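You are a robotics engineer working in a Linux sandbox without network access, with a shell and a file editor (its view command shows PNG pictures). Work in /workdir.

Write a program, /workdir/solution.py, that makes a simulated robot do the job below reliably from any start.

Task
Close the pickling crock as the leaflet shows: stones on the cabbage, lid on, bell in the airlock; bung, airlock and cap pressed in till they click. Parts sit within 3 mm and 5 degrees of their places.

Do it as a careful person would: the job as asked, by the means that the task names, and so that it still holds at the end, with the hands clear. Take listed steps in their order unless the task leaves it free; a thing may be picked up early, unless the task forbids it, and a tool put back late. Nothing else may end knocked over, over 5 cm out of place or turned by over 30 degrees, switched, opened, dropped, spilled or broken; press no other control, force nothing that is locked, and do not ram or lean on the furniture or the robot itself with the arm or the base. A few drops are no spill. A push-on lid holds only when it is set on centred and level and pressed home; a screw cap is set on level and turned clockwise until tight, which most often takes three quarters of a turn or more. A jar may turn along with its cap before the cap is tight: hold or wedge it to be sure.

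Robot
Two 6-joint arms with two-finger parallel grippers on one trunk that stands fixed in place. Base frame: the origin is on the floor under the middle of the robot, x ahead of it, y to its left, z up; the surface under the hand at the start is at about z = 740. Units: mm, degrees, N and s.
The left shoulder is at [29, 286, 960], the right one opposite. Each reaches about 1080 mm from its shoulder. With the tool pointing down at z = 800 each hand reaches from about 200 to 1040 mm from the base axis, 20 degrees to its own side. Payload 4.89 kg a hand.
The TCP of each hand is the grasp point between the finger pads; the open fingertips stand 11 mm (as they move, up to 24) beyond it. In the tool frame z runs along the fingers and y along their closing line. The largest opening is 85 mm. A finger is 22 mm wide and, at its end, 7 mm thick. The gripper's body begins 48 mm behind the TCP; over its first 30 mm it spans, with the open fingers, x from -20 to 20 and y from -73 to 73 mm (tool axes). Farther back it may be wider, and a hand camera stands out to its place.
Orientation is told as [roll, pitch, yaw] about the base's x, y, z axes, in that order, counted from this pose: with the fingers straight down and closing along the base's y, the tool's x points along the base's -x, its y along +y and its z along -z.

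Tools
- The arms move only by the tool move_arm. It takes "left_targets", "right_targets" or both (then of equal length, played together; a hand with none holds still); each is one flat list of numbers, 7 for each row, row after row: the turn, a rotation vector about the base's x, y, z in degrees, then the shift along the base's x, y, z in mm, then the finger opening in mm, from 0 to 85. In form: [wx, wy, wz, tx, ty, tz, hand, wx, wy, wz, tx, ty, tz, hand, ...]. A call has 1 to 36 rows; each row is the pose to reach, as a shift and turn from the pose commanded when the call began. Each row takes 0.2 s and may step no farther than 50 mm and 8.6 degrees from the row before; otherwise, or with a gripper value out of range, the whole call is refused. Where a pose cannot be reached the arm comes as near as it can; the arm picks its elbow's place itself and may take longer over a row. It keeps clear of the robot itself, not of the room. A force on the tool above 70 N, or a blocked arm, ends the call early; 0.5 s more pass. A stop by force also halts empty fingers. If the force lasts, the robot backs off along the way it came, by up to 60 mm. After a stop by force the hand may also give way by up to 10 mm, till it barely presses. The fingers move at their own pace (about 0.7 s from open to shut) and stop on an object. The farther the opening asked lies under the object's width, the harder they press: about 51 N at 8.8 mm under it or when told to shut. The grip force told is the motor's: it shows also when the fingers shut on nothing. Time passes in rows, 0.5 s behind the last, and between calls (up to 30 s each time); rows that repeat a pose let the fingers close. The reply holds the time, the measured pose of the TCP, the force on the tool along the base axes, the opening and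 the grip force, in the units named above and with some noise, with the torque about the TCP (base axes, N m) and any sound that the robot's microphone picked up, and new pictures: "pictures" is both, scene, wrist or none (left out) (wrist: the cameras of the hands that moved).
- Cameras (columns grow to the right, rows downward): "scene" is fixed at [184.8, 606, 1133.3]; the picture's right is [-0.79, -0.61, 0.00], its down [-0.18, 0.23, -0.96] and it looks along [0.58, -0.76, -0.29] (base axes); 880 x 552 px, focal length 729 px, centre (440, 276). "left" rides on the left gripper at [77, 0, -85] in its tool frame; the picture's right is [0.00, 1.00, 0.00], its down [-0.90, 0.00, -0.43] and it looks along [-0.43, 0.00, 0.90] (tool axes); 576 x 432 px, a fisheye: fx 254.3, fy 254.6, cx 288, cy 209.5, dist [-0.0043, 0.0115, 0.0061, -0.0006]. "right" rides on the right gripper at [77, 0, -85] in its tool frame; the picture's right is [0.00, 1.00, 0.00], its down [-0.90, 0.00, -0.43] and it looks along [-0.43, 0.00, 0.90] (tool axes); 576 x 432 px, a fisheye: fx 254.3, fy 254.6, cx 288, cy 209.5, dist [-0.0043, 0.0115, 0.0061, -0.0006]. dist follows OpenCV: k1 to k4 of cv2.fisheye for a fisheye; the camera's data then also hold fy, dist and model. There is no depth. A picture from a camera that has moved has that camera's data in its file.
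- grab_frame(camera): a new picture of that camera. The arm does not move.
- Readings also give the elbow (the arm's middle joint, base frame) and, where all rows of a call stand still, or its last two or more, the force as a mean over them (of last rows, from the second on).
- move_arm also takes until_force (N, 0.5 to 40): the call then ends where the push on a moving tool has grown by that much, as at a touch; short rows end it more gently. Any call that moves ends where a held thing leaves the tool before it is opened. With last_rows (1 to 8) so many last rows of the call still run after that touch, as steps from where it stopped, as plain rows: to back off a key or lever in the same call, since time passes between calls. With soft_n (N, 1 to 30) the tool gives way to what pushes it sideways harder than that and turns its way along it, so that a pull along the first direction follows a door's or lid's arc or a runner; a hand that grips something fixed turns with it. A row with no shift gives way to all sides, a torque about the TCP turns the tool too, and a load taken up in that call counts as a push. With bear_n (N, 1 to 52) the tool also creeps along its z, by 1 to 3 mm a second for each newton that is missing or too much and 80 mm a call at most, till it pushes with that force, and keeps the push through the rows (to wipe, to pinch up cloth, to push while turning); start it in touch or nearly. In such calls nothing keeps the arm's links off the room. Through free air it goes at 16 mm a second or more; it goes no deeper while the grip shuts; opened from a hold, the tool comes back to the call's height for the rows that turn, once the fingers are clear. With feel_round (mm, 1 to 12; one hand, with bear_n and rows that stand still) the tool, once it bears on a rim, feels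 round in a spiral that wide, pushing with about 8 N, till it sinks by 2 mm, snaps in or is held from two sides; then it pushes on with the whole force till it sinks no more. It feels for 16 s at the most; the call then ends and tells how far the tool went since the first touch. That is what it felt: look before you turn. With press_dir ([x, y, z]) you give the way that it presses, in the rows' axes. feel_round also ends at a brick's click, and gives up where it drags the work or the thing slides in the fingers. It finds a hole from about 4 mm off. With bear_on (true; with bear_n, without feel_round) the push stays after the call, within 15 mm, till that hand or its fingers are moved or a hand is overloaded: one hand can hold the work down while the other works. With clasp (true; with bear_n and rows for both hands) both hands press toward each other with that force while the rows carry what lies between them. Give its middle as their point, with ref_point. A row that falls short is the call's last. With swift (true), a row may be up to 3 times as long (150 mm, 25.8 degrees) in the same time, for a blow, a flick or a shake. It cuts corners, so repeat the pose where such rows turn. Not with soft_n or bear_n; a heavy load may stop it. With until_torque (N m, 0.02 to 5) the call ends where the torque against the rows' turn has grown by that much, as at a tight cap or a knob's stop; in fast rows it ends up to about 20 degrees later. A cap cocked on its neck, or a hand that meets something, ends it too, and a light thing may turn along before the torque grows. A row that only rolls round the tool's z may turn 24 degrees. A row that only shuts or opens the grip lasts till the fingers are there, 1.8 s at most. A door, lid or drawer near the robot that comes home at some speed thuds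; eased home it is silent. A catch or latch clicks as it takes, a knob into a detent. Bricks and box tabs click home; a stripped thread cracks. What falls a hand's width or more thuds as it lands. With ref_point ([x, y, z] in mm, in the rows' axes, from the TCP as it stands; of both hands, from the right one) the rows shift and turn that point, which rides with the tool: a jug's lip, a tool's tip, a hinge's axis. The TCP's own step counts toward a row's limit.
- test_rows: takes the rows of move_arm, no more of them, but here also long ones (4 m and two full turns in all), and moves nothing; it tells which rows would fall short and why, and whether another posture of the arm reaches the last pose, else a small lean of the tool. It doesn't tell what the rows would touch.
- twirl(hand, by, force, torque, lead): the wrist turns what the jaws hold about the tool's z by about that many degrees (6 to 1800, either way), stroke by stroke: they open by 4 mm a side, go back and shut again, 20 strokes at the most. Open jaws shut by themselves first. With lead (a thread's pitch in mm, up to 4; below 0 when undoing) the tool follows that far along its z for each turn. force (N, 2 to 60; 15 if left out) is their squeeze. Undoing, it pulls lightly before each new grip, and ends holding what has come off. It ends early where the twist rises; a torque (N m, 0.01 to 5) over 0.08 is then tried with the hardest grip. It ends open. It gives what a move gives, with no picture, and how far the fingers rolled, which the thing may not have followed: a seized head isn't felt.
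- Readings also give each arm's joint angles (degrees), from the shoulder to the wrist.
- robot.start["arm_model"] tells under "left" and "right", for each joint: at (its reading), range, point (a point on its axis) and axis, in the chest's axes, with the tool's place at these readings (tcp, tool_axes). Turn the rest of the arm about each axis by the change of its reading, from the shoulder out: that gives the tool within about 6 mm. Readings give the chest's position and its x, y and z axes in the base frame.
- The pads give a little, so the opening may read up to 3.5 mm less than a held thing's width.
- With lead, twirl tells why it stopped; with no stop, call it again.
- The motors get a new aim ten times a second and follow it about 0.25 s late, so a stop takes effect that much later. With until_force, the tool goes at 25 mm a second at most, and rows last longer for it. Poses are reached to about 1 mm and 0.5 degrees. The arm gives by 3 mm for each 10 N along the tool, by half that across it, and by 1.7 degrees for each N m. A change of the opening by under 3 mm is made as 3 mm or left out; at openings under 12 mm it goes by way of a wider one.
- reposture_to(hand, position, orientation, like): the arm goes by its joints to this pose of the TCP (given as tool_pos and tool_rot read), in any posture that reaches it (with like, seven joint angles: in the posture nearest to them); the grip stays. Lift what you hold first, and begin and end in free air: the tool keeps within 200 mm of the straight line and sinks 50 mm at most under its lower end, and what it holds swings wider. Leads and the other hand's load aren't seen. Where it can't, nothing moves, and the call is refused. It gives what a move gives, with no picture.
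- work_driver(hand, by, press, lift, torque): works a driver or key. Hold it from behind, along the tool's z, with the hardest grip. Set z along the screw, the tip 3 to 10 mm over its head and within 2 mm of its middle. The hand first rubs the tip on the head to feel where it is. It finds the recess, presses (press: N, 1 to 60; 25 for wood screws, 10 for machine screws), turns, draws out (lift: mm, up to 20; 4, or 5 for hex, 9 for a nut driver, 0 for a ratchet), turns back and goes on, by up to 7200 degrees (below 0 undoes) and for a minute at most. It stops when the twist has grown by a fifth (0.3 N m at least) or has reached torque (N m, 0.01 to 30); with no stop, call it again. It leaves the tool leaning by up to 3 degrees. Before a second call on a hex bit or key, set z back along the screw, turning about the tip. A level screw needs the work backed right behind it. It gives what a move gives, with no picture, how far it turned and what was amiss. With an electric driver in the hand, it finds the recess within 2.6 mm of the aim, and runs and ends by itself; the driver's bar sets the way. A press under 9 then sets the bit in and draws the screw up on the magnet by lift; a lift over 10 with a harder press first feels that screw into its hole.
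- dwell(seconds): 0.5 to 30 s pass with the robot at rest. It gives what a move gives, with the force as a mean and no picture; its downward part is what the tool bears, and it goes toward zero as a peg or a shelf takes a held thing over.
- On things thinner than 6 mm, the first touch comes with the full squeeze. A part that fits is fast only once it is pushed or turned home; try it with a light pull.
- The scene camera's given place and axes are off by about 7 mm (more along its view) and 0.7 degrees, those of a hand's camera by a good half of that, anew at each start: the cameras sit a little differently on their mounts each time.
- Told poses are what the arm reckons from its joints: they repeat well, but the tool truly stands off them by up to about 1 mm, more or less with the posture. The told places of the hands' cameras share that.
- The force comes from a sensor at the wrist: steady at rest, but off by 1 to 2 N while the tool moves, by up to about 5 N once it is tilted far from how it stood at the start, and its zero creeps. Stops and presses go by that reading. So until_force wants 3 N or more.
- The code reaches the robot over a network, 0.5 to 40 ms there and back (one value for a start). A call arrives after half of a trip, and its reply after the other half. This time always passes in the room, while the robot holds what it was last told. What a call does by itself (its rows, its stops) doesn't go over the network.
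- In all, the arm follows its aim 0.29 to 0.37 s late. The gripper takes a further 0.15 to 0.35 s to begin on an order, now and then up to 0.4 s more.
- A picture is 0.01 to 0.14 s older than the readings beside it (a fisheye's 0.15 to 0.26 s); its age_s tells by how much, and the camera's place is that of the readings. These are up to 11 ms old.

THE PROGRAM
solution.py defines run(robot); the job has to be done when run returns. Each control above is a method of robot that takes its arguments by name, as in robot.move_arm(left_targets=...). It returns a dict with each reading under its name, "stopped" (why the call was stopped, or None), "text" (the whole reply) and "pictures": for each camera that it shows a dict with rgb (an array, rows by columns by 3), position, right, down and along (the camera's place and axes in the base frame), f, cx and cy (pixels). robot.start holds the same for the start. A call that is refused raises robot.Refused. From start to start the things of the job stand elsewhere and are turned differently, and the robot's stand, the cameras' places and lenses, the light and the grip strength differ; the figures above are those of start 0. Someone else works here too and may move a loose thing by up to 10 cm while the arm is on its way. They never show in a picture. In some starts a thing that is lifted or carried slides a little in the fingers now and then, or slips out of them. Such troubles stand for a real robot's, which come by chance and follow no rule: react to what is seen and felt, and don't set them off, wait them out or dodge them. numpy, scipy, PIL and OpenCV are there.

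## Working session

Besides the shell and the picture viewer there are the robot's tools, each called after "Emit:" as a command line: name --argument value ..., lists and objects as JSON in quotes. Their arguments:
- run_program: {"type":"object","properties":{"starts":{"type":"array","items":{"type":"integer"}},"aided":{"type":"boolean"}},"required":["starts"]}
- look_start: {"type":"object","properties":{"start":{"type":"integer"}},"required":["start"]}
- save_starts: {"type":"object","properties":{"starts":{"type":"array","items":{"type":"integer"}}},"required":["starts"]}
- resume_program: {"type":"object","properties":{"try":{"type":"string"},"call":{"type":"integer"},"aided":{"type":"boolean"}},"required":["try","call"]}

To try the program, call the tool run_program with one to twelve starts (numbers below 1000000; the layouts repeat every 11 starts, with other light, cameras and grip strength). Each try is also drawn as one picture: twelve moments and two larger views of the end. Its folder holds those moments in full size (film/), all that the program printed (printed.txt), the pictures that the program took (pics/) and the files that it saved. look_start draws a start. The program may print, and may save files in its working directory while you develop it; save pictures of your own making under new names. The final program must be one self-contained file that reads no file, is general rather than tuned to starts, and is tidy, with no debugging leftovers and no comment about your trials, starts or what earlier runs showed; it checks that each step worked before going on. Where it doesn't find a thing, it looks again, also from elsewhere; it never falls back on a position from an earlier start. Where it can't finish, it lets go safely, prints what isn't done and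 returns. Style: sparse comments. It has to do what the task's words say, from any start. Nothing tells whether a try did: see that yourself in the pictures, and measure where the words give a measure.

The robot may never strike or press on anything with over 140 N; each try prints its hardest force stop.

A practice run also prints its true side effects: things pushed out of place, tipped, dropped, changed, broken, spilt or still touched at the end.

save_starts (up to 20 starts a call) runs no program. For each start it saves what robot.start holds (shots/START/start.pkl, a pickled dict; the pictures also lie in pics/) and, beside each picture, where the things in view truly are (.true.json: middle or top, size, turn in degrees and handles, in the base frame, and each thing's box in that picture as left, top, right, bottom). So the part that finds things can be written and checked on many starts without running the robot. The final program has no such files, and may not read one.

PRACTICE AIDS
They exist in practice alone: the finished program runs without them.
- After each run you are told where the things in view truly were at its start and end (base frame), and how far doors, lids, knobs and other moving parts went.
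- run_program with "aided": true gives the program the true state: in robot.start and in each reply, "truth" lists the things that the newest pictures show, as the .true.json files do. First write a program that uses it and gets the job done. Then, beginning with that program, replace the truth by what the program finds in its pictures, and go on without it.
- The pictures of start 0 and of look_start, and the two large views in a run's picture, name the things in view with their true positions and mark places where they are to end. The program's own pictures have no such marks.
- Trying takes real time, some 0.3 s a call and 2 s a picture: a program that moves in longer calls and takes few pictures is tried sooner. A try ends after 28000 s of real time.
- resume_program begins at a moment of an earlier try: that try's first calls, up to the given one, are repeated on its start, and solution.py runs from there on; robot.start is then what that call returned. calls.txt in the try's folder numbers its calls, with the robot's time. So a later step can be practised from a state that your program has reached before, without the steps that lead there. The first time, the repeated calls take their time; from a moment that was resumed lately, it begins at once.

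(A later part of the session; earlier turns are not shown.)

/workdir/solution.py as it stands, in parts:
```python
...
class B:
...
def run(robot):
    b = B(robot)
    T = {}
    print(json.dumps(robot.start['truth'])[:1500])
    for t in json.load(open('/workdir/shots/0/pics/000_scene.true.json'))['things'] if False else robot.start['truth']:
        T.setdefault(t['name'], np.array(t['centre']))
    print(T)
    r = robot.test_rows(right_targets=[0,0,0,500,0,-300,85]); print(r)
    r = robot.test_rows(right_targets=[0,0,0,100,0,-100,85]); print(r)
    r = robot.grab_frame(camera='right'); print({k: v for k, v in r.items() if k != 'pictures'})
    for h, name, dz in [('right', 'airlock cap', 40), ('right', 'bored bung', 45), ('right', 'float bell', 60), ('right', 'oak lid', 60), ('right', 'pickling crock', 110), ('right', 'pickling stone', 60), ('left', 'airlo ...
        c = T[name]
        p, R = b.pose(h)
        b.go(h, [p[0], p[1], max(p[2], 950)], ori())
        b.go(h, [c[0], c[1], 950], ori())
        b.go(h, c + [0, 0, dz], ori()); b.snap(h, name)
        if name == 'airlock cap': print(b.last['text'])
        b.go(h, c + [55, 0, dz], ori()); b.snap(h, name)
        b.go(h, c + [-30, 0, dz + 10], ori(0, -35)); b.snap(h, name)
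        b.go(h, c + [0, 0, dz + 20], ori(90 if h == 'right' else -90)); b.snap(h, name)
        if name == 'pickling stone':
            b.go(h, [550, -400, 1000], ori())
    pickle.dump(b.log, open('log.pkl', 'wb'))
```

```bash
cd /workdir; cat > vis0.py <<'EOF'
import numpy as np, cv2, pickle
from scipy.spatial.transform import Rotation as Rot
from scipy.optimize import least_squares
R0 = np.diag([-1., 1., -1.])
def rotv(v): return Rot.from_rotvec(np.radians(v)).as_matrix()
def frame(R=np.eye(3), p=(0,0,0)):
    T=np.eye(4); T[:3,:3]=R; T[:3,3]=p; return T
def apply(T,P): return np.asarray(P)@T[:3,:3].T+T[:3,3]
inv=np.linalg.inv
def unit(v): return v/(np.linalg.norm(v,axis=-1,keepdims=True)+1e-12)
def ring(r,z,n=48):
    a=np.arange(n)*2*np.pi/n; return np.c_[r*np.cos(a),r*np.sin(a),np.full(n,float(z))]
def lathe(*prof): return np.vstack([ring(r,z) for r,z in prof])
def box(x,y,z): return np.array([[a,b,c] for a in x for b in y for c in z],float)
def tip(w): return -33+np.sqrt(57.5**2-(w/2-5.7)**2)
def hand_boxes(w):
    t=tip(w); h=w/2; B=[]
    for s in (1,-1):
        for x,y,z in [(11,(h,h+8),(t-38,t)),(11,(h,h+15),(t-38,t-14)),(14,(h,h+22),(t-40,t-28)),(18,(h+2,h+33),(t-58,t-38)),(20,(0.5*h+5,max(h+33,66)),(-95,t-56))]:
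            B.append([[-x,min(s*y[0],s*y[1]),z[0]],[x,max(s*y[0],s*y[1]),z[1]]])
    B.append([[-30,-38,-140],[30,38,-62]])
    return np.array(B)
class View:
    def __init__(s,d,tool,w):
        s.rgb=d['rgb']; s.img=cv2.GaussianBlur(s.rgb.astype(np.float32),(0,0),0.7)
        u,_,vt=np.linalg.svd(np.array([d['right'],d['down'],d['along']],float).T)
        s.told=frame(u@vt,d['position']); s.T=s.told; s.tool=tool; s.w=w
        s.f=np.array([d['f'],d['fy']]); s.c=np.array([d['cx'],d['cy']]); s.k=d['dist']
    def proj(s,P,T=None):
        T=s.T if T is None else T
        q=(P-T[:3,3])@T[:3,:3]; r=np.hypot(q[...,0],q[...,1])+1e-9
        t=np.arctan2(r,q[...,2]); t2=t*t; k=s.k
        return q[...,:2]*(t*(1+t2*(k[0]+t2*(k[1]+t2*(k[2]+t2*k[3]))))/r)[...,None]*s.f+s.c
    def hidden(s,P,m=2.):
        I=inv(s.tool); e=apply(I,s.T[:3,3]); d=(apply(I,P)-e)[:,None]; B=hand_boxes(s.w)
        d=np.where(abs(d)<1e-6,1e-6,d)
        a=(B[:,0]-m-e)/d; b=(B[:,1]+m-e)/d
        lo=np.minimum(a,b).max(-1); hi=np.maximum(a,b).min(-1)
        return ((lo<hi)&(lo<1)&(hi>0)).any(1)
def silhouette(parts,eye,step):
    z=unit(np.vstack(parts).mean(0)-eye); x=unit(np.cross(z,[0.3,0.9,0.1])); A=np.array([x,np.cross(z,x),z]).T
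    flat=lambda P:((P-eye)@A[:,:2])/((P-eye)@A[:,2:])*100
    hulls=[V[cv2.convexHull(flat(V).astype(np.float32),returnPoints=False)[:,0]] for V in parts]
    Ps,Ns=[],[]
    for i,H in enumerate(hulls):
        E=np.roll(H,-1,0)-H; L=np.linalg.norm(E,axis=1); cum=np.r_[0,np.cumsum(L)]
        t=np.arange(step/2,cum[-1],step); k=np.searchsorted(cum,t)-1
        P=H[k]+E[k]*((t-cum[k])/L[k])[:,None]
        N=unit(np.cross(E[k],P-eye)); N*=np.sign((N*(P-H.mean(0))).sum(1))[:,None]
        ok=np.ones(len(P),bool)
        for j,G in enumerate(hulls):
            if j!=i:
                M=unit(np.cross(np.roll(G,-1,0)-G,G-eye)); M*=np.sign((M*(G-G.mean(0))).sum(1))[:,None]
                ok&=((P-eye)@M.T).max(1)>0.8
        Ps.append(P[ok]); Ns.append(N[ok])
    return np.vstack(Ps),np.vstack(Ns)
def search(v,P,N,reach,feat):
    uv=v.proj(P); n=unit(v.proj(P+0.1*N)-uv)
    s=np.arange(-reach-1.5,reach+1.51,0.5)
    g=(uv[:,None]+s[:,None]*n[:,None]).astype(np.float32)
    C=cv2.remap(v.img,g[...,0],g[...,1],cv2.INTER_CUBIC)
    G=np.linalg.norm(C[:,4:-2]-C[:,2:-4],axis=-1)
    F=feat(C); gate=F[:,:-6]-F[:,6:]
    sc=G*np.clip(gate,0,1)
    pk=np.zeros_like(sc,bool); pk[:,1:-1]=(G[:,1:-1]>=G[:,:-2])&(G[:,1:-1]>=G[:,2:])
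    sc=sc*pk; k=np.clip(sc.argmax(1),1,sc.shape[1]-2); i=np.arange(len(P))
    a,b,c=G[i,k-1],G[i,k],G[i,k+1]
    d=s[3:-3][k]+0.25*np.clip((a-c)/(a-2*b+c-1e-6),-1,1)
    return uv+d[:,None]*n,n,sc[i,k]
warm=lambda C:4*(C[...,0]-C[...,2])/(C.sum(-1)+30)
light=lambda C:2*np.log(C.mean(-1).clip(0)+15)
dark=lambda C:-light(C)
def load(path):
    L=pickle.load(open(path,'rb')); out=[]
    for tag,h,r,last in L:
        v=View(r['pictures'][h],frame(Rot.from_euler('xyz',last[h+'_tool_rot'],degrees=True).as_matrix()@R0,last[h+'_tool_pos']),last[h+'_opening'])
        v.tag=tag; v.h=h; v.truth=r.get('truth'); out.append(v)
    return out
def zoom(v,c,half,n=400,pts=(),cols=((0,255,0),(255,0,255),(0,255,255))):
    c=np.array(c,float); e=v.T[:3,3]; z=unit(c-e); x=-unit(np.cross(v.T[:3,1],z)); y=np.cross(z,x)
    g=np.linspace(-half,half,n); X,Y=np.meshgrid(g,g)
    uv=v.proj(c+X[...,None]*x+Y[...,None]*y).astype(np.float32)
    im=cv2.remap(v.rgb,uv[...,0],uv[...,1],cv2.INTER_CUBIC); D=np.linalg.norm(c-e)
    for P,col in zip(pts,cols):
        q=P-e; q=q/(q@z)[:,None]*D
        for a,b in zip(q@x,q@y):
            if abs(a)<half and abs(b)<half: cv2.circle(im,(int(round((a+half)/2/half*(n-1))),int(round((b+half)/2/half*(n-1)))),1,col,-1)
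    return im
def sheet(ims,cols,path):
    ims=list(ims)
    while len(ims)%cols: ims.append(ims[0]*0)
    cv2.imwrite(path,np.vstack([np.hstack(ims[i:i+cols]) for i in range(0,len(ims),cols)])[...,::-1])
EOF
cat > fit0.py <<'EOF'
from vis0 import *
import sys
V=load('runs/003_start0/log.pkl')
def half(R,cut,z):
    a0=np.arcsin(cut/R); a=np.linspace(a0,np.pi-a0,25); return np.c_[R*np.cos(a),R*np.sin(a),np.full(25,z)]
D=dict(cap_r=21.5,cap_r2=20.5,bung_r=17,bung_f=14,bell_r=12,lid_r=88,lid_top=18,lid_bot=6,boss_r=23,hole_r=12,crock_in=77,crock_r=88,crock_z=112,cab=65,cab_r=76,st_r=72.5,st_cut=2.5,st_h=16,bore=5,hold_r=6,al_body=24,al_stem=5,al_r=18)
def model(name,D):
    if name=='airlock cap': return [lathe((D['cap_r'],12),(D['cap_r'],9),(D['cap_r2'],0))],warm,[]
    if name=='bored bung': return [lathe((D['bung_r'],25),(D['bung_r'],D['bung_f'])),lathe((11.5,14),(9.5,0))],warm,[]
    if name=='float bell': return [lathe((D['bell_r'],0),(D['bell_r'],49),(9.5,52))],light,[]
    if name=='oak lid': return [lathe((D['lid_r'],D['lid_top']),(D['lid_r'],D['lid_bot']))],warm,[(D['hole_r'],38,dark)]
    if name=='pickling crock': return [],light,[(D['crock_in'],115,dark)]
    if name=='pickling stone': return [np.vstack([half(D['st_r'],D['st_cut'],0),half(D['st_r'],D['st_cut'],D['st_h'])])-[0,37.5,0]],warm,[]
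    if name=='airlock holder': return [box((-35,35),(-35,35),(0,28))],warm,[(D['hold_r'],28,dark)]
    if name=='airlock': return [lathe((D['al_r'],D['al_body']),(D['al_r'],84)),lathe((D['al_stem']-1.5,0),(D['al_stem'],4),(D['al_stem'],24))],light,[]
names=list(dict.fromkeys(v.tag for v in V))
tr={n:[t for t in [v for v in V if v.tag==n][0].truth if t['name']==n][0] for n in names}
def pose(n,x):
    t=tr[n]; c=np.array(t['centre'],float)+[x[0],x[1],0]
    if n=='airlock':
        R=rotv([0,0,t['yaw']+x[2]])@rotv([0,90,0]); return frame(R,c-R[:,2]*42)
    return frame(rotv([0,0,t['yaw']+(x[2] if n in('pickling stone','airlock holder') else 0)]),[c[0],c[1],740])
MODE=sys.argv[1]
NOM=frame(np.array([[0,1,0],[-.9020,0,-.4317],[-.4317,0,.9020]]).T,[77,0,-85])
def cam(v,m):
    T=(v.told if MODE[0]=='c' else v.tool@NOM)@frame(rotv(m[3:6]),m[:3])
    if MODE[-1]=='w': T[:3,3]+=m[6:9]
    return T
def edges(n,D,T,v):
    parts,feat,rings=model(n,D); eye=apply(inv(T),v.T[:3,3]); out=[]
    if parts: out.append(silhouette(parts,eye,3.)+(feat,))
    for r,z,f in rings:
        P=ring(r,z,60 if r>20 else 24); tg=np.cross([0,0,1],P); N=unit(np.cross(tg,P-eye)); N*=np.sign((N[:,:2]*P[:,:2]).sum(1))[:,None]
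        out.append((P,N,f))
    return [(apply(T,P),N@T[:3,:3].T,f) for P,N,f in out]
M={'left':np.zeros(9),'right':np.zeros(9)}; X={n:np.zeros(3) for n in names}
keys=['cap_r','bung_r','bung_f','bell_r','lid_r','lid_top','lid_bot','hole_r','crock_in','st_r','st_cut','st_h','hold_r','al_body','al_stem','al_r']
for it,reach in enumerate([12,8,5,3,3,2,2,2]):
    rows=[];rhs=[]; info=[]
    npar=18+3*len(names)+len(keys)
    for v in V:
        v.T=cam(v,M[v.h]); n=v.tag; T=pose(n,X[n])
        for ei,(P,N,f) in enumerate(edges(n,D,T,v)):
            uv=v.proj(P); ok=~v.hidden(P)&(uv[:,1]>5)
            P,N=P[ok],N[ok]; q,nn,sc=search(v,P,N,reach,f); ok=sc>2; P,N,q,nn=P[ok],N[ok],q[ok],nn[ok]
            r=((q-v.proj(P))*nn).sum(1); J=np.zeros((len(P),npar)); u0=v.proj(P)
            o=0 if v.h=='left' else 9
            for j in range(9):
                m=M[v.h].copy(); m[j]+=.01; J[:,o+j]=((v.proj(P,cam(v,m))-u0)*nn).sum(1)/.01
            for j in range(3):
                x=X[n].copy(); x[j]+=.01; J[:,18+3*names.index(n)+j]=((v.proj(apply(pose(n,x)@inv(T),P))-u0)*nn).sum(1)/.01
            if it>=3:
              for j,k in enumerate(keys):
                D2=dict(D); D2[k]+=.2; P2,N2,_=edges(n,D2,T,v)[ei]
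                d=np.linalg.norm(P[:,None]-P2[None],axis=-1).argmin(1)
                P1,N1,_=edges(n,D,T,v)[ei]
                if P1.shape==P2.shape and np.allclose(P1,P2): continue
                dn=((P2[d]-P)*unit(N2[d]+N)).sum(1).clip(-.25,.25)
                J[:,18+3*len(names)+j]=((v.proj(P+N*dn[:,None])-u0)*nn).sum(1)/.2
            w=1/np.sqrt(1+(r/(reach/4))**2)
            rows.append(J*w[:,None]); rhs.append(r*w); info.append((n,ei,len(r),np.median(r).round(2),np.median(abs(r)).round(2)))
    J=np.vstack(rows); r=np.concatenate(rhs)
    d=np.linalg.solve(J.T@J+np.eye(npar)*0.05,J.T@r)
    M['left']+=d[:9]; M['right']+=d[9:18]
    for i,n in enumerate(names): X[n]+=d[18+3*i:21+3*i]
    for j,k in enumerate(keys): D[k]+=d[18+3*len(names)+j]
print(MODE,'rms',r.std().round(3)); print({k:v.round(2) for k,v in M.items()}); print({k:v.round(1).tolist() for k,v in X.items()}); print({k:round(float(D[k]),2) for k in keys})
if len(sys.argv)>2:
    ims=[zoom(v,tr[v.tag]['centre'],max(tr[v.tag]['size'])*0.7+6,400,[apply(np.eye(4),e[0][~v.hidden(e[0])]) for e in edges(v.tag,D,pose(v.tag,X[v.tag]),v)]) for v in V]
    sheet(ims[:16],4,'v/m0.png'); sheet(ims[16:],4,'v/m1.png')
    pickle.dump((M,X,D,[v.T for v in V],{n:pose(n,X[n]) for n in names}),open('v/fit0.pkl','wb'))
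EOF
for m in c t tw; do python3 fit0.py $m; done; python3 fit0.py cw 1
```

```text
c rms 0.267
{'left': array([0.42, 3.26, 0.8 , 0.47, 0.6 , 0.39, 0.  , 0.  , 0.  ]), 'right': array([ 2.93,  3.67, -0.71,  0.16, -0.14, -0.19,  0.  ,  0.  ,  0.  ])}
{'airlock cap': [1.2, -0.9, -0.0], 'bored bung': [1.4, -1.2, -0.0], 'float bell': [2.1, -1.1, -0.0], 'oak lid': [1.5, -1.3, 0.0], 'pickling crock': [1.3, 1.0, -0.0], 'pickling stone': [2.2, -1.1, -0.3], 'airlock holder': [-1.3, 0.2, -0.1], 'airlock': [-0.7, 0.0, 0.2]}
{'cap_r': 21.62, 'bung_r': 17.03, 'bung_f': 15.14, 'bell_r': 12.24, 'lid_r': 88.6, 'lid_top': 18.98, 'lid_bot': 8.39, 'hole_r': 12.34, 'crock_in': 76.84, 'st_r': 72.1, 'st_cut': 3.0, 'st_h': 16.04, 'hold_r': 6.02, 'al_body': 22.02, 'al_stem': 4.43, 'al_r': 17.95}
t rms 0.266
{'left': array([1.5 , 3.72, 1.49, 0.71, 0.25, 0.11, 0.  , 0.  , 0.  ]), 'right': array([ 2.82,  3.45, -0.64,  0.26, -0.11, -0.35,  0.  ,  0.  ,  0.  ])}
{'airlock cap': [0.0, -0.7, 0.0], 'bored bung': [0.3, -1.0, 0.0], 'float bell': [1.0, -1.1, -0.0], 'oak lid': [0.3, -1.0, -0.0], 'pickling crock': [0.5, 1.2, -0.0], 'pickling stone': [1.0, -1.0, -0.1], 'airlock holder': [-0.4, 0.1, -0.0], 'airlock': [0.2, 0.1, 0.4]}
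{'cap_r': 21.76, 'bung_r': 17.16, 'bung_f': 15.59, 'bell_r': 12.31, 'lid_r': 88.83, 'lid_top': 19.42, 'lid_bot': 9.65, 'hole_r': 12.38, 'crock_in': 77.21, 'st_r': 72.32, 'st_cut': 2.93, 'st_h': 16.23, 'hold_r': 6.01, 'al_body': 22.02, 'al_stem': 4.48, 'al_r': 17.86}
tw rms 0.264
{'left': array([ 1.52,  3.68,  1.35,  0.67,  0.25,  0.11,  0.07, -0.07, -0.15]), 'right': array([ 2.81,  3.79, -1.17,  0.28, -0.1 , -0.37, -0.34,  0.47, -0.75])}
{'airlock cap': [-0.4, -0.3, -0.0], 'bored bung': [-0.1, -0.4, -0.0], 'float bell': [0.7, -0.6, 0.0], 'oak lid': [-0.1, -0.5, -0.0], 'pickling crock': [-0.2, 1.7, -0.0], 'pickling stone': [0.7, -0.5, -0.1], 'airlock holder': [-0.3, 0.0, -0.0], 'airlock': [0.3, -0.0, 0.4]}
{'cap_r': 21.73, 'bung_r': 17.15, 'bung_f': 15.2, 'bell_r': 12.31, 'lid_r': 88.89, 'lid_top': 19.15, 'lid_bot': 8.86, 'hole_r': 12.39, 'crock_in': 77.15, 'st_r': 72.42, 'st_cut': 2.88, 'st_h': 15.89, 'hold_r': 6.01, 'al_body': 22.01, 'al_stem': 4.48, 'al_r': 17.87}
cw rms 0.266
{'left': array([ 0.51,  3.25,  1.11,  0.55,  0.58,  0.39,  0.68, -0.14,  0.4 ]), 'right': array([ 2.96,  3.69, -0.81,  0.15, -0.15, -0.19, -1.32,  0.64, -0.1 ])}
{'airlock cap': [-0.2, -0.2, -0.0], 'bored bung': [0.1, -0.5, -0.0], 'float bell': [0.7, -0.5, -0.0], 'oak lid': [0.1, -0.6, -0.0], 'pickling crock': [-0.2, 1.6, -0.0], 'pickling stone': [0.9, -0.5, -0.3], 'airlock holder': [-0.6, 0.1, -0.1], 'airlock': [-0.0, -0.0, 0.2]}
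{'cap_r': 21.62, 'bung_r': 17.03, 'bung_f': 15.13, 'bell_r': 12.24, 'lid_r': 88.61, 'lid_top': 18.98, 'lid_bot': 8.22, 'hole_r': 12.34, 'crock_in': 76.8, 'st_r': 72.11, 'st_cut': 3.01, 'st_h': 16.04, 'hold_r': 6.01, 'al_body': 21.99, 'al_stem': 4.44, 'al_r': 17.94}
```

View /workdir/v/m1.png

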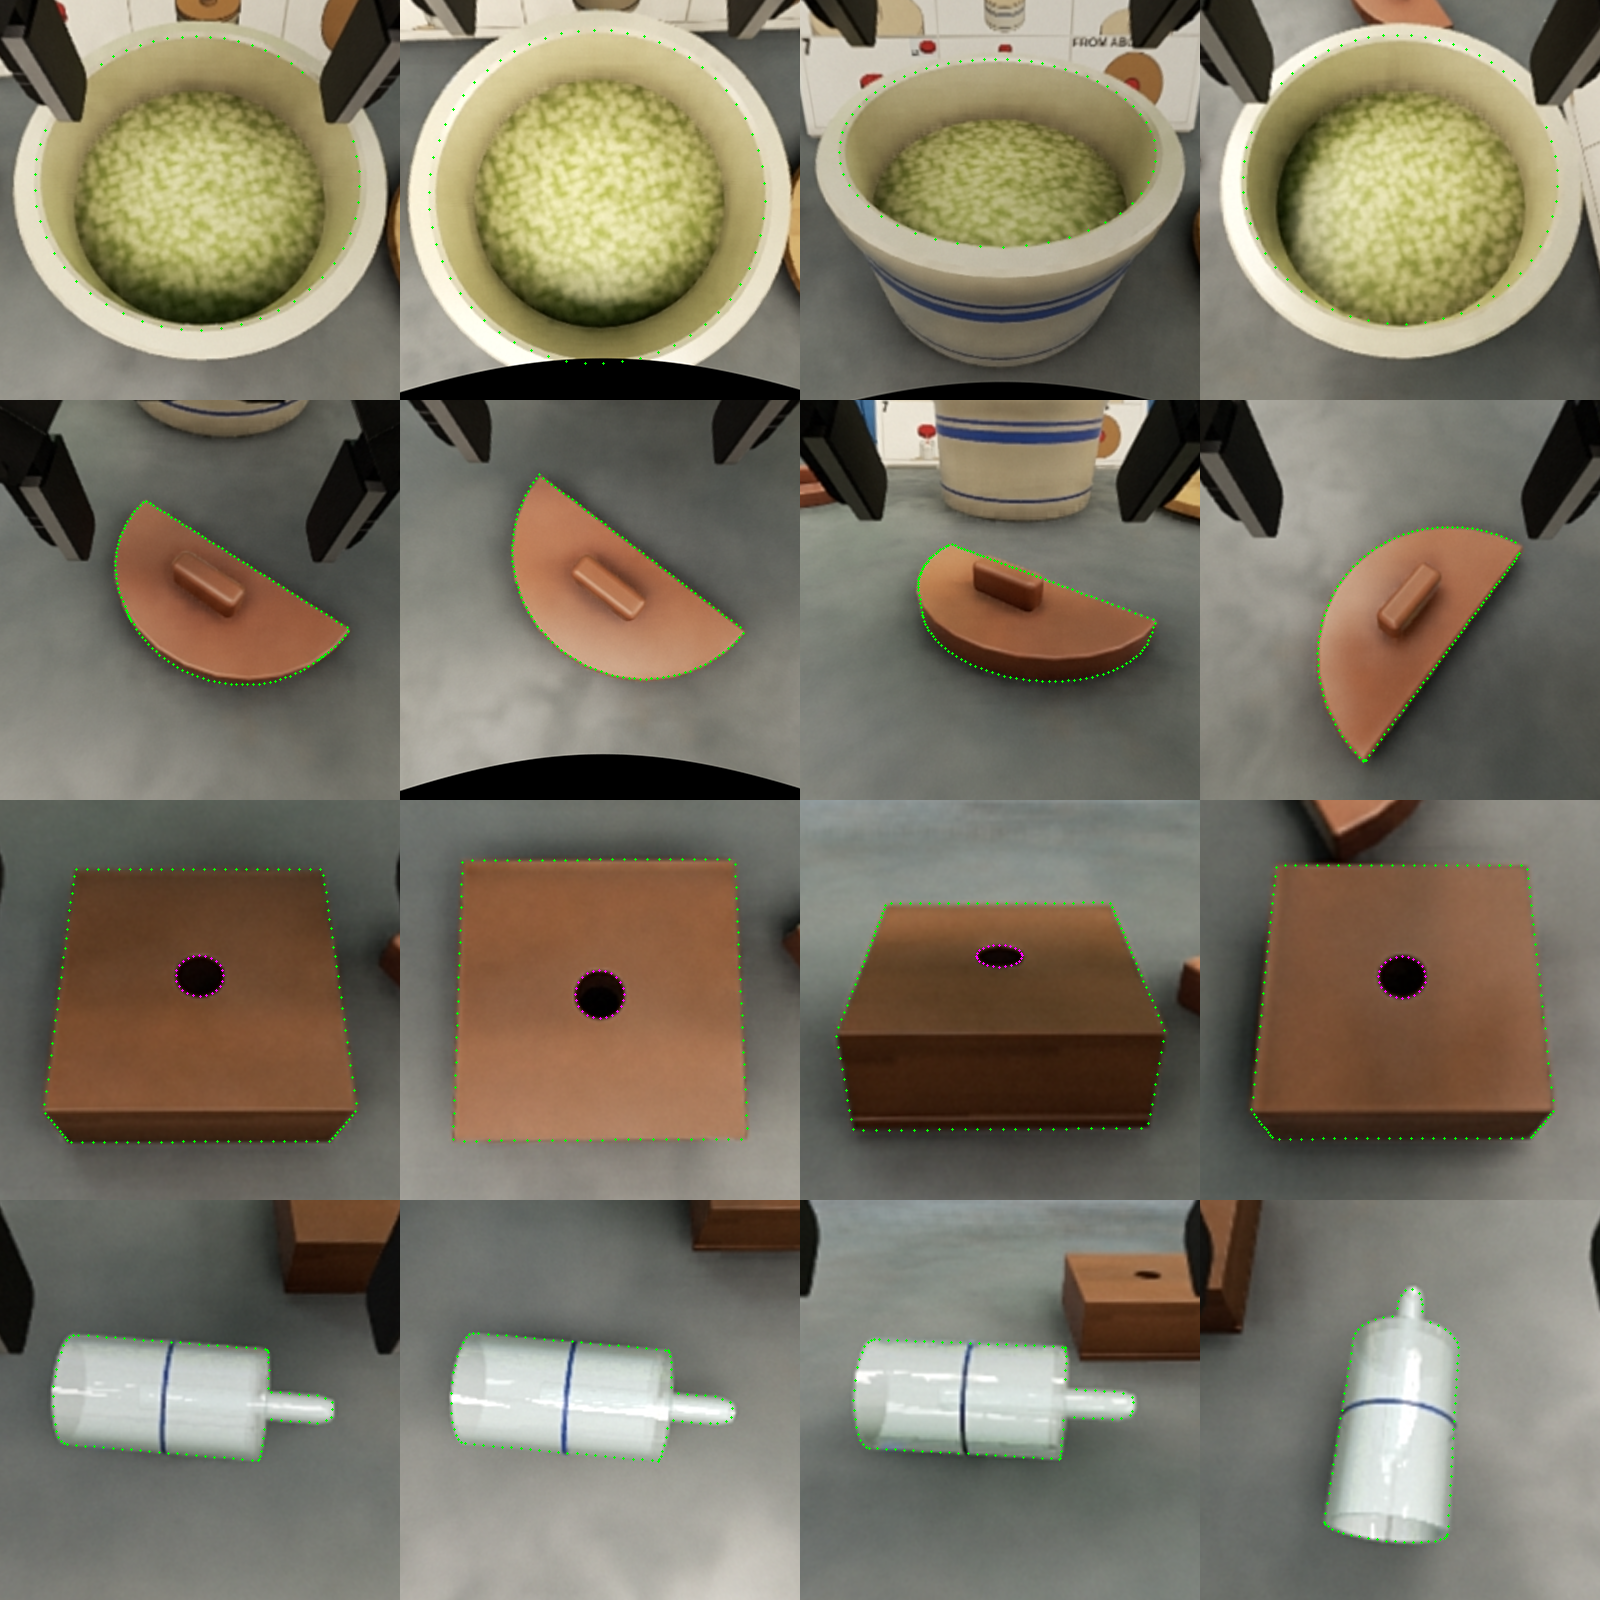

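```bash
cd /workdir; cat > m1.py <<'EOF'
from vis0 import *
V=load('runs/003_start0/log.pkl')
M,X,D,Ts,P=pickle.load(open('v/fit0.pkl','rb'))
for v,T in zip(V,Ts): v.T=T
def samp(v,Q):
    uv=v.proj(Q).astype(np.float32); return cv2.remap(v.rgb,uv[...,0],uv[...,1],cv2.INTER_CUBIC)
def grid(im,x0,x1,y0,y1,step=5):
    h,w=im.shape[:2]
    for x in np.arange(np.ceil(x0/step)*step,x1,step):
        u=int((x-x0)/(x1-x0)*w); cv2.line(im,(u,0),(u,8),(255,0,255),1); cv2.putText(im,'%d'%x,(u-8,20),0,0.35,(255,0,255),1)
    for y in np.arange(np.ceil(min(y0,y1)/step)*step,max(y0,y1),step):
        u=int((y-y0)/(y1-y0)*h); cv2.line(im,(0,u),(8,u),(255,0,255),1); cv2.putText(im,'%d'%y,(10,u+4),0,0.35,(255,0,255),1)
    return im
c=np.array([823,-172.3,740.]); ims=[]
# polar, rim plane
A,Rr=np.meshgrid(np.linspace(0,2*np.pi,480),np.linspace(65,95,400))
for v in (V[17],V[18]):
    ims.append(grid(samp(v,c+np.stack([Rr*np.cos(A),Rr*np.sin(A),A*0+115],-1)),0,360,65,95,5))
A,Z=np.meshgrid(np.linspace(-np.pi/2,np.pi/2,480),np.linspace(120,40,400))
for v in (V[17],V[18]):
    ims.append(grid(samp(v,c+np.stack([75*np.cos(A),75*np.sin(A),Z],-1)),0,360,120,40,5))
A,Z=np.meshgrid(np.linspace(np.pi/2,1.5*np.pi,480),np.linspace(120,-5,400))
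ims.append(grid(samp(V[18],c+np.stack([85*np.cos(A),85*np.sin(A),Z],-1)),0,360,120,-5,10))
T=P['pickling stone']
Xg,Yg=np.meshgrid(np.linspace(-30,30,480),np.linspace(25,-25,400))
for v in (V[21],V[23]):
    ims.append(grid(samp(v,apply(T,np.stack([Xg,Yg,Xg*0+34],-1))),-30,30,25,-25))
T=P['oak lid']
ims.append(grid(samp(V[13],T[:3,3]+np.stack([Xg,Yg,Xg*0+38],-1)),-30,30,25,-25))
T=P['bored bung']
ims.append(grid(samp(V[5],apply(T,np.stack([Xg*.8,Yg*.8,Xg*0+25],-1))),-24,24,20,-20))
sheet(ims,3,'v/a.png')
EOF
python3 m1.py
```

```text
(no output)
```

View /workdir/v/a.png

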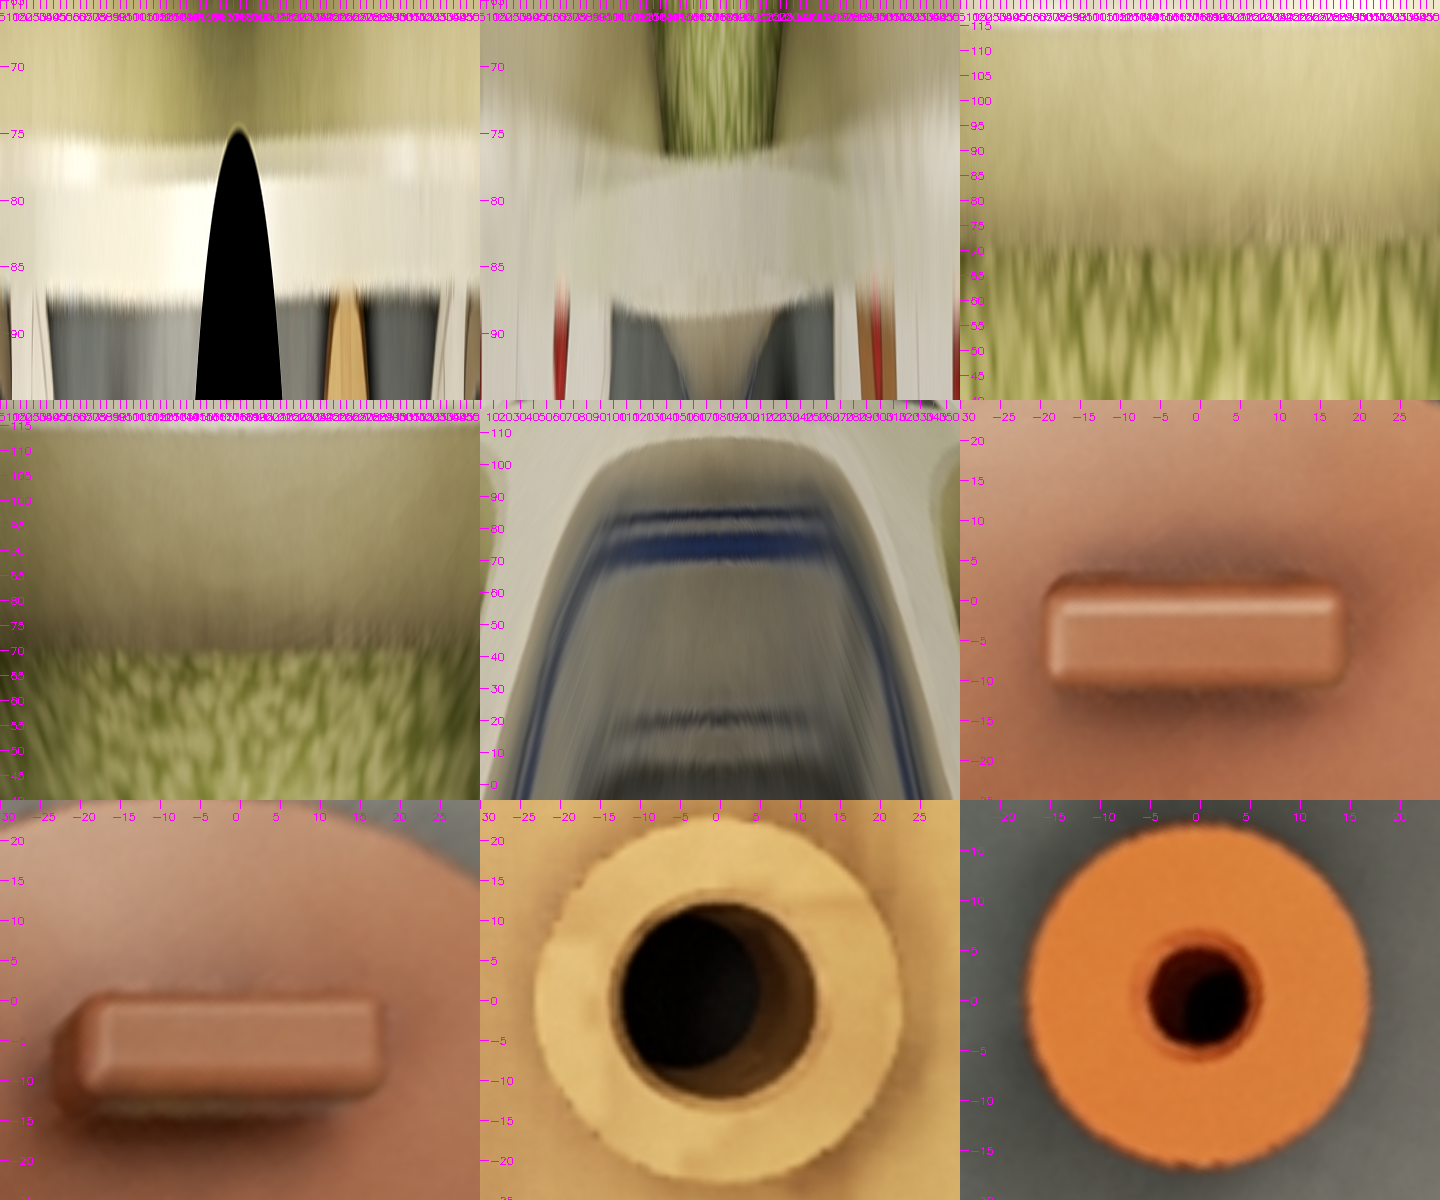

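```bash
cd /workdir; cat > solution.py <<'EOF'
import numpy as np, pickle, json
from scipy.spatial.transform import Rotation as Rot
R0 = np.diag([-1., 1., -1.])
def ori(yaw=0, lean=0):
    return Rot.from_euler('xyz', [0, -lean, yaw], degrees=True).as_matrix() @ R0
def tip(w): return -33+np.sqrt(57.5**2-(w/2-5.7)**2)
KNOWN=('clock','left_','right_','chest','left j','right j','truth','pictures','stopped','text')
class B:
    def __init__(s, robot):
        s.r = robot; s.last = robot.start; s.log = []
        s.op = {'left': 85, 'right': 85}
    def pose(s, h):
        return np.array(s.last[h + '_tool_pos']), Rot.from_euler('xyz', s.last[h + '_tool_rot'], degrees=True).as_matrix() @ R0
    def show(s,h,tag):
        L=s.last; print('%6.1f %-8s'%(L['clock'],tag),L[h+'_tool_pos'],L[h+'_tool_rot'],'F',L[h+'_contact_force'],'M',L[h+'_ft_torque'],'w',L[h+'_opening'],L[h+'_finger_force'],L['stopped'] or '',[l for l in L['text'].split('\n') if not l.startswith(KNOWN)] or '')
    def rows(s,h,rows,tag='',**kw):
        s.last = s.r.move_arm(**{h + '_targets': [float(x) for r in rows for x in r]}, **kw)
        if tag: s.show(h,tag)
    def go(s, h, p, R, op=None, tag='', **kw):
        if op is not None: s.op[h] = op
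        p0, Ra = s.pose(h)
        d = np.array(p) - p0; w = Rot.from_matrix(R @ Ra.T).as_rotvec(degrees=True)
        n = int(max(1, np.ceil(np.linalg.norm(d) / 30), np.ceil(np.linalg.norm(w) / 8)))
        s.rows(h,[list(w * i / n) + list(d * i / n) + [s.op[h]] for i in list(range(1, n + 1))+[n]],tag,**kw)
    def fine(s,h,p,R,tag='fine'):
        s.go(h,p,R)
        for i in range(2): s.go(h,p,R,tag=tag if i else '')
    def grip(s,h,w):
        s.op[h]=w; s.rows(h,[[0]*6+[w]]*3,'grip')
    def down(s,h,d,step,f,tag='down'):
        n=int(d/step); s.rows(h,[[0,0,0,0,0,-step*(i+1),s.op[h]] for i in range(n)],tag,until_force=f)
        s.rows(h,[[0]*6+[s.op[h]]]*2,' rest')
    def press(s,h,n):
        for i in range(n):
            s.rows(h,[[0,0,0,0,0,-1.5,s.op[h]]]*3,'press')
            if abs(s.last[h+'_contact_force'][2])>48: break
    def snap(s, h, tag):
        r = s.r.grab_frame(camera=h); s.log.append((tag, h, r, s.last)); s.truth=r['truth']
        print('   TRUTH',[(t['centre'],t['yaw'],t['tilt']) for t in r['truth'] if t['name']==tag])
def run(robot):
    b = B(robot); T = {}
    for t in robot.start['truth']: T.setdefault(t['name'], []).append(t)
    C=np.array(T['pickling crock'][0]['centre'][:2]+[0]); Z=np.array([0,0,1.])
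    h='right'
    for k,t in enumerate(T['pickling stone']):
        y=t['yaw']; n=np.array([-np.sin(np.radians(y)),np.cos(np.radians(y)),0])
        g=np.array(t['centre'][:2]+[740+18.5+tip(13)])-5.2*n
        b.go(h,[g[0],g[1],930],ori(y),35); b.fine(h,g,ori(y)); b.grip(h,0); b.go(h,[g[0],g[1],910],ori(y),tag='lift'); b.snap(h,t['name'])
        y2=[-80,100][k]; n=np.array([-np.sin(np.radians(y2)),np.cos(np.radians(y2)),0]); q=C+32.3*n
        b.go(h,q+910*Z,ori(y2/2+y/2)); b.fine(h,q+910*Z,ori(y2)); b.snap(h,t['name']); b.fine(h,q+(g[2]+76)*Z,ori(y2)); b.down(h,14,.7,4); b.grip(h,35)
        b.go(h,q+930*Z,ori(y2)); b.snap(h,t['name'])
    t=T['oak lid'][0]; g=np.array(t['centre'][:2]+[740+21+tip(46)])
    b.go(h,[g[0],g[1],930],ori(),70); b.fine(h,g,ori()); b.grip(h,0); b.go(h,[g[0],g[1],915],ori(),tag='lift'); b.fine(h,C+(g[2]+122)*Z,ori()); b.snap(h,t['name'])
    b.down(h,25,.7,6); b.grip(h,70); b.go(h,C+950*Z,ori()); b.snap(h,t['name'])
    t=T['bored bung'][0]; g=np.array(t['centre'][:2]+[740+16.5+tip(34)])
    b.go(h,[g[0],g[1],950],ori(),55); b.fine(h,g,ori()); b.grip(h,0); b.go(h,[g[0],g[1],950],ori(),tag='lift'); b.fine(h,C+(g[2]+150)*Z,ori()); b.snap(h,t['name'])
    b.down(h,25,.7,4); b.snap(h,t['name']); b.press(h,20); b.snap(h,t['name']); b.rows(h,[[0,0,0,0,0,12,0]]*3,'ease'); b.grip(h,55); b.go(h,C+960*Z,ori()); b.snap(h,t['name'])
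    b.go(h,[600,-550,1000],ori())
    h='left'; t=T['airlock'][0]; y=t['yaw']; a=np.array([np.cos(np.radians(y)),np.sin(np.radians(y)),0])
    R=ori(y,-48); g=np.array(t['centre'])+a*10-R[:,2]*12
    b.go(h,g+120*Z,R,60); b.snap(h,'airlock'); b.fine(h,g,R); b.snap(h,'airlock'); b.grip(h,0); b.go(h,g+200*Z,R,tag='lift'); b.snap(h,'airlock')
    R2=ori(-35,42); tipin=R.T@(np.array(t['centre'])-42*a-g)
    b.go(h,[700,100,1000],ori(20,0)); q=C+910*Z-R2@tipin
    b.go(h,q+30*Z,R2); b.snap(h,'airlock'); b.fine(h,q-10*Z,R2); b.snap(h,'airlock'); b.down(h,28,.8,4); b.snap(h,'airlock'); b.press(h,20); b.snap(h,'airlock')
    b.rows(h,[[0,0,0,0,0,8,0]]*3,'ease'); b.grip(h,60); p,_=b.pose(h); b.go(h,p-R2[:,2]*70,R2); b.snap(h,'airlock'); b.go(h,[550,350,1050],ori())
    h='right'; t=T['float bell'][0]; g=np.array(t['centre'][:2]+[740+42+tip(24)])
    b.go(h,[g[0],g[1],900],ori(),45); b.fine(h,g,ori()); b.grip(h,0); b.go(h,[g[0],g[1],1040],ori(),tag='lift'); b.fine(h,C+(g[2]+225)*Z,ori()); b.snap(h,t['name'])
    b.fine(h,C+(g[2]+190)*Z,ori()); b.snap(h,t['name']); b.down(h,18,.6,3); b.snap(h,t['name']); b.rows(h,[[0,0,0,0,0,2.5,0]]*3,'ease'); b.grip(h,30); b.go(h,C+1020*Z,ori(),60); b.snap(h,t['name']); b.go(h,C+[50,0,1000],ori(0,15)); b.snap(h,t['name'])
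    t=T['airlock cap'][0]; g=np.array(t['centre'][:2]+[740+2+tip(43)])
    b.go(h,[g[0],g[1],1020],ori(),65); b.fine(h,g,ori()); b.grip(h,0); b.go(h,[g[0],g[1],1010],ori(),tag='lift'); b.fine(h,C+(g[2]+225)*Z,ori()); b.snap(h,t['name'])
    b.down(h,20,.6,4); b.snap(h,t['name']); b.press(h,20); b.snap(h,t['name']); b.rows(h,[[0,0,0,0,0,12,0]]*3,'ease'); b.grip(h,65); b.go(h,C+1030*Z,ori()); b.snap(h,t['name'])
    b.go(h,C+[-40,0,990],ori(0,45),85); b.snap(h,t['name'])
    b.go(h,[600,-400,1050],ori())
    pickle.dump(b.log, open('log.pkl', 'wb'))
EOF
```

```text
(no output)
```

Emit:
run_program --starts '[0]' --aided true

```text
start 0: the program ran to its end; ended at 301 s after 203 calls; force stops 0; side effects: none; picture: runs/007_start0/film.png
truly, at the start (base frame, mm): pickling crock middle [823.0, -172.0, 797.0], turned -71.0 degrees; pickling stone middle [585.0, -150.0, 757.0], turned 52.0 degrees; pickling stone middle [811.0, 65.0, 757.0], turned 116.0 degrees; oak lid middle [799.0, -405.0, 759.0], turned -88.0 degrees; float bell middle [833.0, -558.0, 766.0], turned 20.0 degrees; bored bung middle [730.0, -610.0, 752.0], turned -159.0 degrees; airlock middle [694.0, 271.0, 758.0], turned 84.0 degrees; airlock cap middle [585.0, -426.0, 746.0], turned -94.0 degrees; airlock holder middle [790.0, 200.0, 754.0], turned -90.0 degrees
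truly, at the end (base frame, mm): pickling crock middle [823.0, -172.0, 797.0], turned -71.0 degrees; pickling stone middle [811.0, 65.0, 757.0], turned 116.0 degrees; oak lid middle [823.0, -172.0, 866.0], turned -88.0 degrees; float bell middle [823.0, -171.0, 926.0], turned 18.0 degrees; bored bung middle [823.0, -172.0, 884.0], turned -159.0 degrees; airlock middle [823.0, -172.0, 916.0], turned 143.0 degrees; airlock cap middle [823.0, -172.0, 956.0], turned -103.0 degrees; airlock holder middle [790.0, 200.0, 754.0], turned -90.0 degrees
, -172.5, 975.7] [-0.2, 0.0, 0.1] F [0.1, 0.9, 5.6] M [-0.03, -0.03, 0.02] w 42.9 50.8  
 269.6 press    [823.2, -172.4, 975.7] [-0.2, 0.0, 0.1] F [-0.7, 0.3, 7.2] M [-0.02, -0.04, 0.01] w 42.9 50.3  
 270.9 press    [823.0, -172.2, 975.6] [-0.1, -0.1, 0.1] F [0.2, 1.0, 10.8] M [-0.02, -0.01, 0.01] w 42.9 50.6  
 272.1 press    [823.5, -172.1, 975.6] [-0.2, -0.1, 0.1] F [-0.8, 0.0, 12.7] M [-0.02, 0.0, 0.03] w 42.9 50.4  
 273.4 press    [823.0, -171.9, 975.5] [-0.2, -0.3, 0.1] F [0.4, -0.4, 16.3] M [-0.05, -0.01, 0.02] w 42.9 50.3  
 274.7 press    [823.2, -172.3, 974.7] [-0.1, -0.2, 0.1] F [-0.2, 0.2, 16.9] M [0.02, -0.07, 0.02] w 42.9 50.4  ['heard: snap']
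 276.0 press    [823.1, -172.3, 974.7] [0.0, -0.3, 0.1] F [0.9, -0.8, 20.6] M [0.07, -0.04, 0.07] w 42.9 50.4  
 277.2 press    [823.2, -172.3, 974.8] [0.1, -0.2, 0.1] F [-3.3, -0.8, 22.3] M [0.09, 0.02, 0.08] w 42.9 50.2  
 278.5 press    [823.1, -172.2, 974.7] [0.0, -0.3, 0.1] F [-2.4, -2.6, 25.6] M [0.05, 0.02, 0.07] w 42.9 50.5  
 279.8 press    [823.0, -172.3, 974.6] [-0.1, -0.4, 0.1] F [-1.4, 0.5, 27.2] M [0.0, 0.0, 0.07] w 42.9 50.7  
 281.1 press    [823.1, -172.1, 974.5] [-0.3, -0.5, 0.1] F [-2.6, -2.1, 30.9] M [-0.08, 0.0, 0.07] w 42.9 50.6  
 282.3 press    [823.2, -172.2, 974.4] [-0.2, -0.4, 0.1] F [-4.5, -1.2, 32.9] M [-0.07, 0.02, 0.07] w 42.9 50.3  
 283.6 press    [823.2, -172.2, 973.8] [-0.2, -0.5, 0.2] F [-4.2, -1.1, 34.0] M [-0.06, 0.01, 0.09] w 42.9 49.8  
 284.9 press    [823.1, -172.1, 972.2] [-0.2, -0.7, 0.1] F [-1.1, -1.4, 33.4] M [-0.02, -0.03, 0.08] w 42.9 49.3  
 286.1 press    [823.2, -172.2, 969.6] [-0.2, -0.7, 0.1] F [-1.1, -1.3, 31.3] M [-0.04, -0.02, 0.1] w 42.3 47.6  
 287.4 press    [823.1, -172.0, 967.6] [-0.2, -0.7, 0.1] F [-0.7, -1.4, 30.6] M [-0.01, 0.04, 0.09] w 42.0 46.8  
 288.7 press    [823.4, -172.3, 966.3] [-0.2, -0.7, 0.1] F [-1.0, -1.5, 31.2] M [0.0, 0.02, 0.1] w 42.0 45.6  
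 290.0 press    [823.2, -172.3, 964.8] [-0.2, -0.7, 0.1] F [-0.8, -1.6, 31.7] M [0.01, 0.01, 0.09] w 42.0 45.9  
 291.2 press    [823.4, -172.3, 963.5] [-0.2, -0.7, 0.1] F [-0.8, -1.7, 32.1] M [0.06, 0.0, 0.04] w 42.0 45.3  
   TRUTH [([823.0, -171.0, 956.0], -102.0, 0)]
 292.5 ease     [823.5, -172.4, 963.5] [-0.3, -0.4, 0.1] F [1.5, -0.9, 10.6] M [-0.01, -0.16, 0.08] w 42.0 45.0  
 294.6 grip     [823.4, -172.5, 963.5] [-0.3, -0.4, 0.2] F [-0.1, -0.1, 0.1] M [0.02, 0.01, 0.05] w 65.7 0.0  
   TRUTH [([823.0, -172.0, 956.0], -103.0, 0)]
   TRUTH [([823.0, -172.0, 956.0], -103.0, 0)]
```

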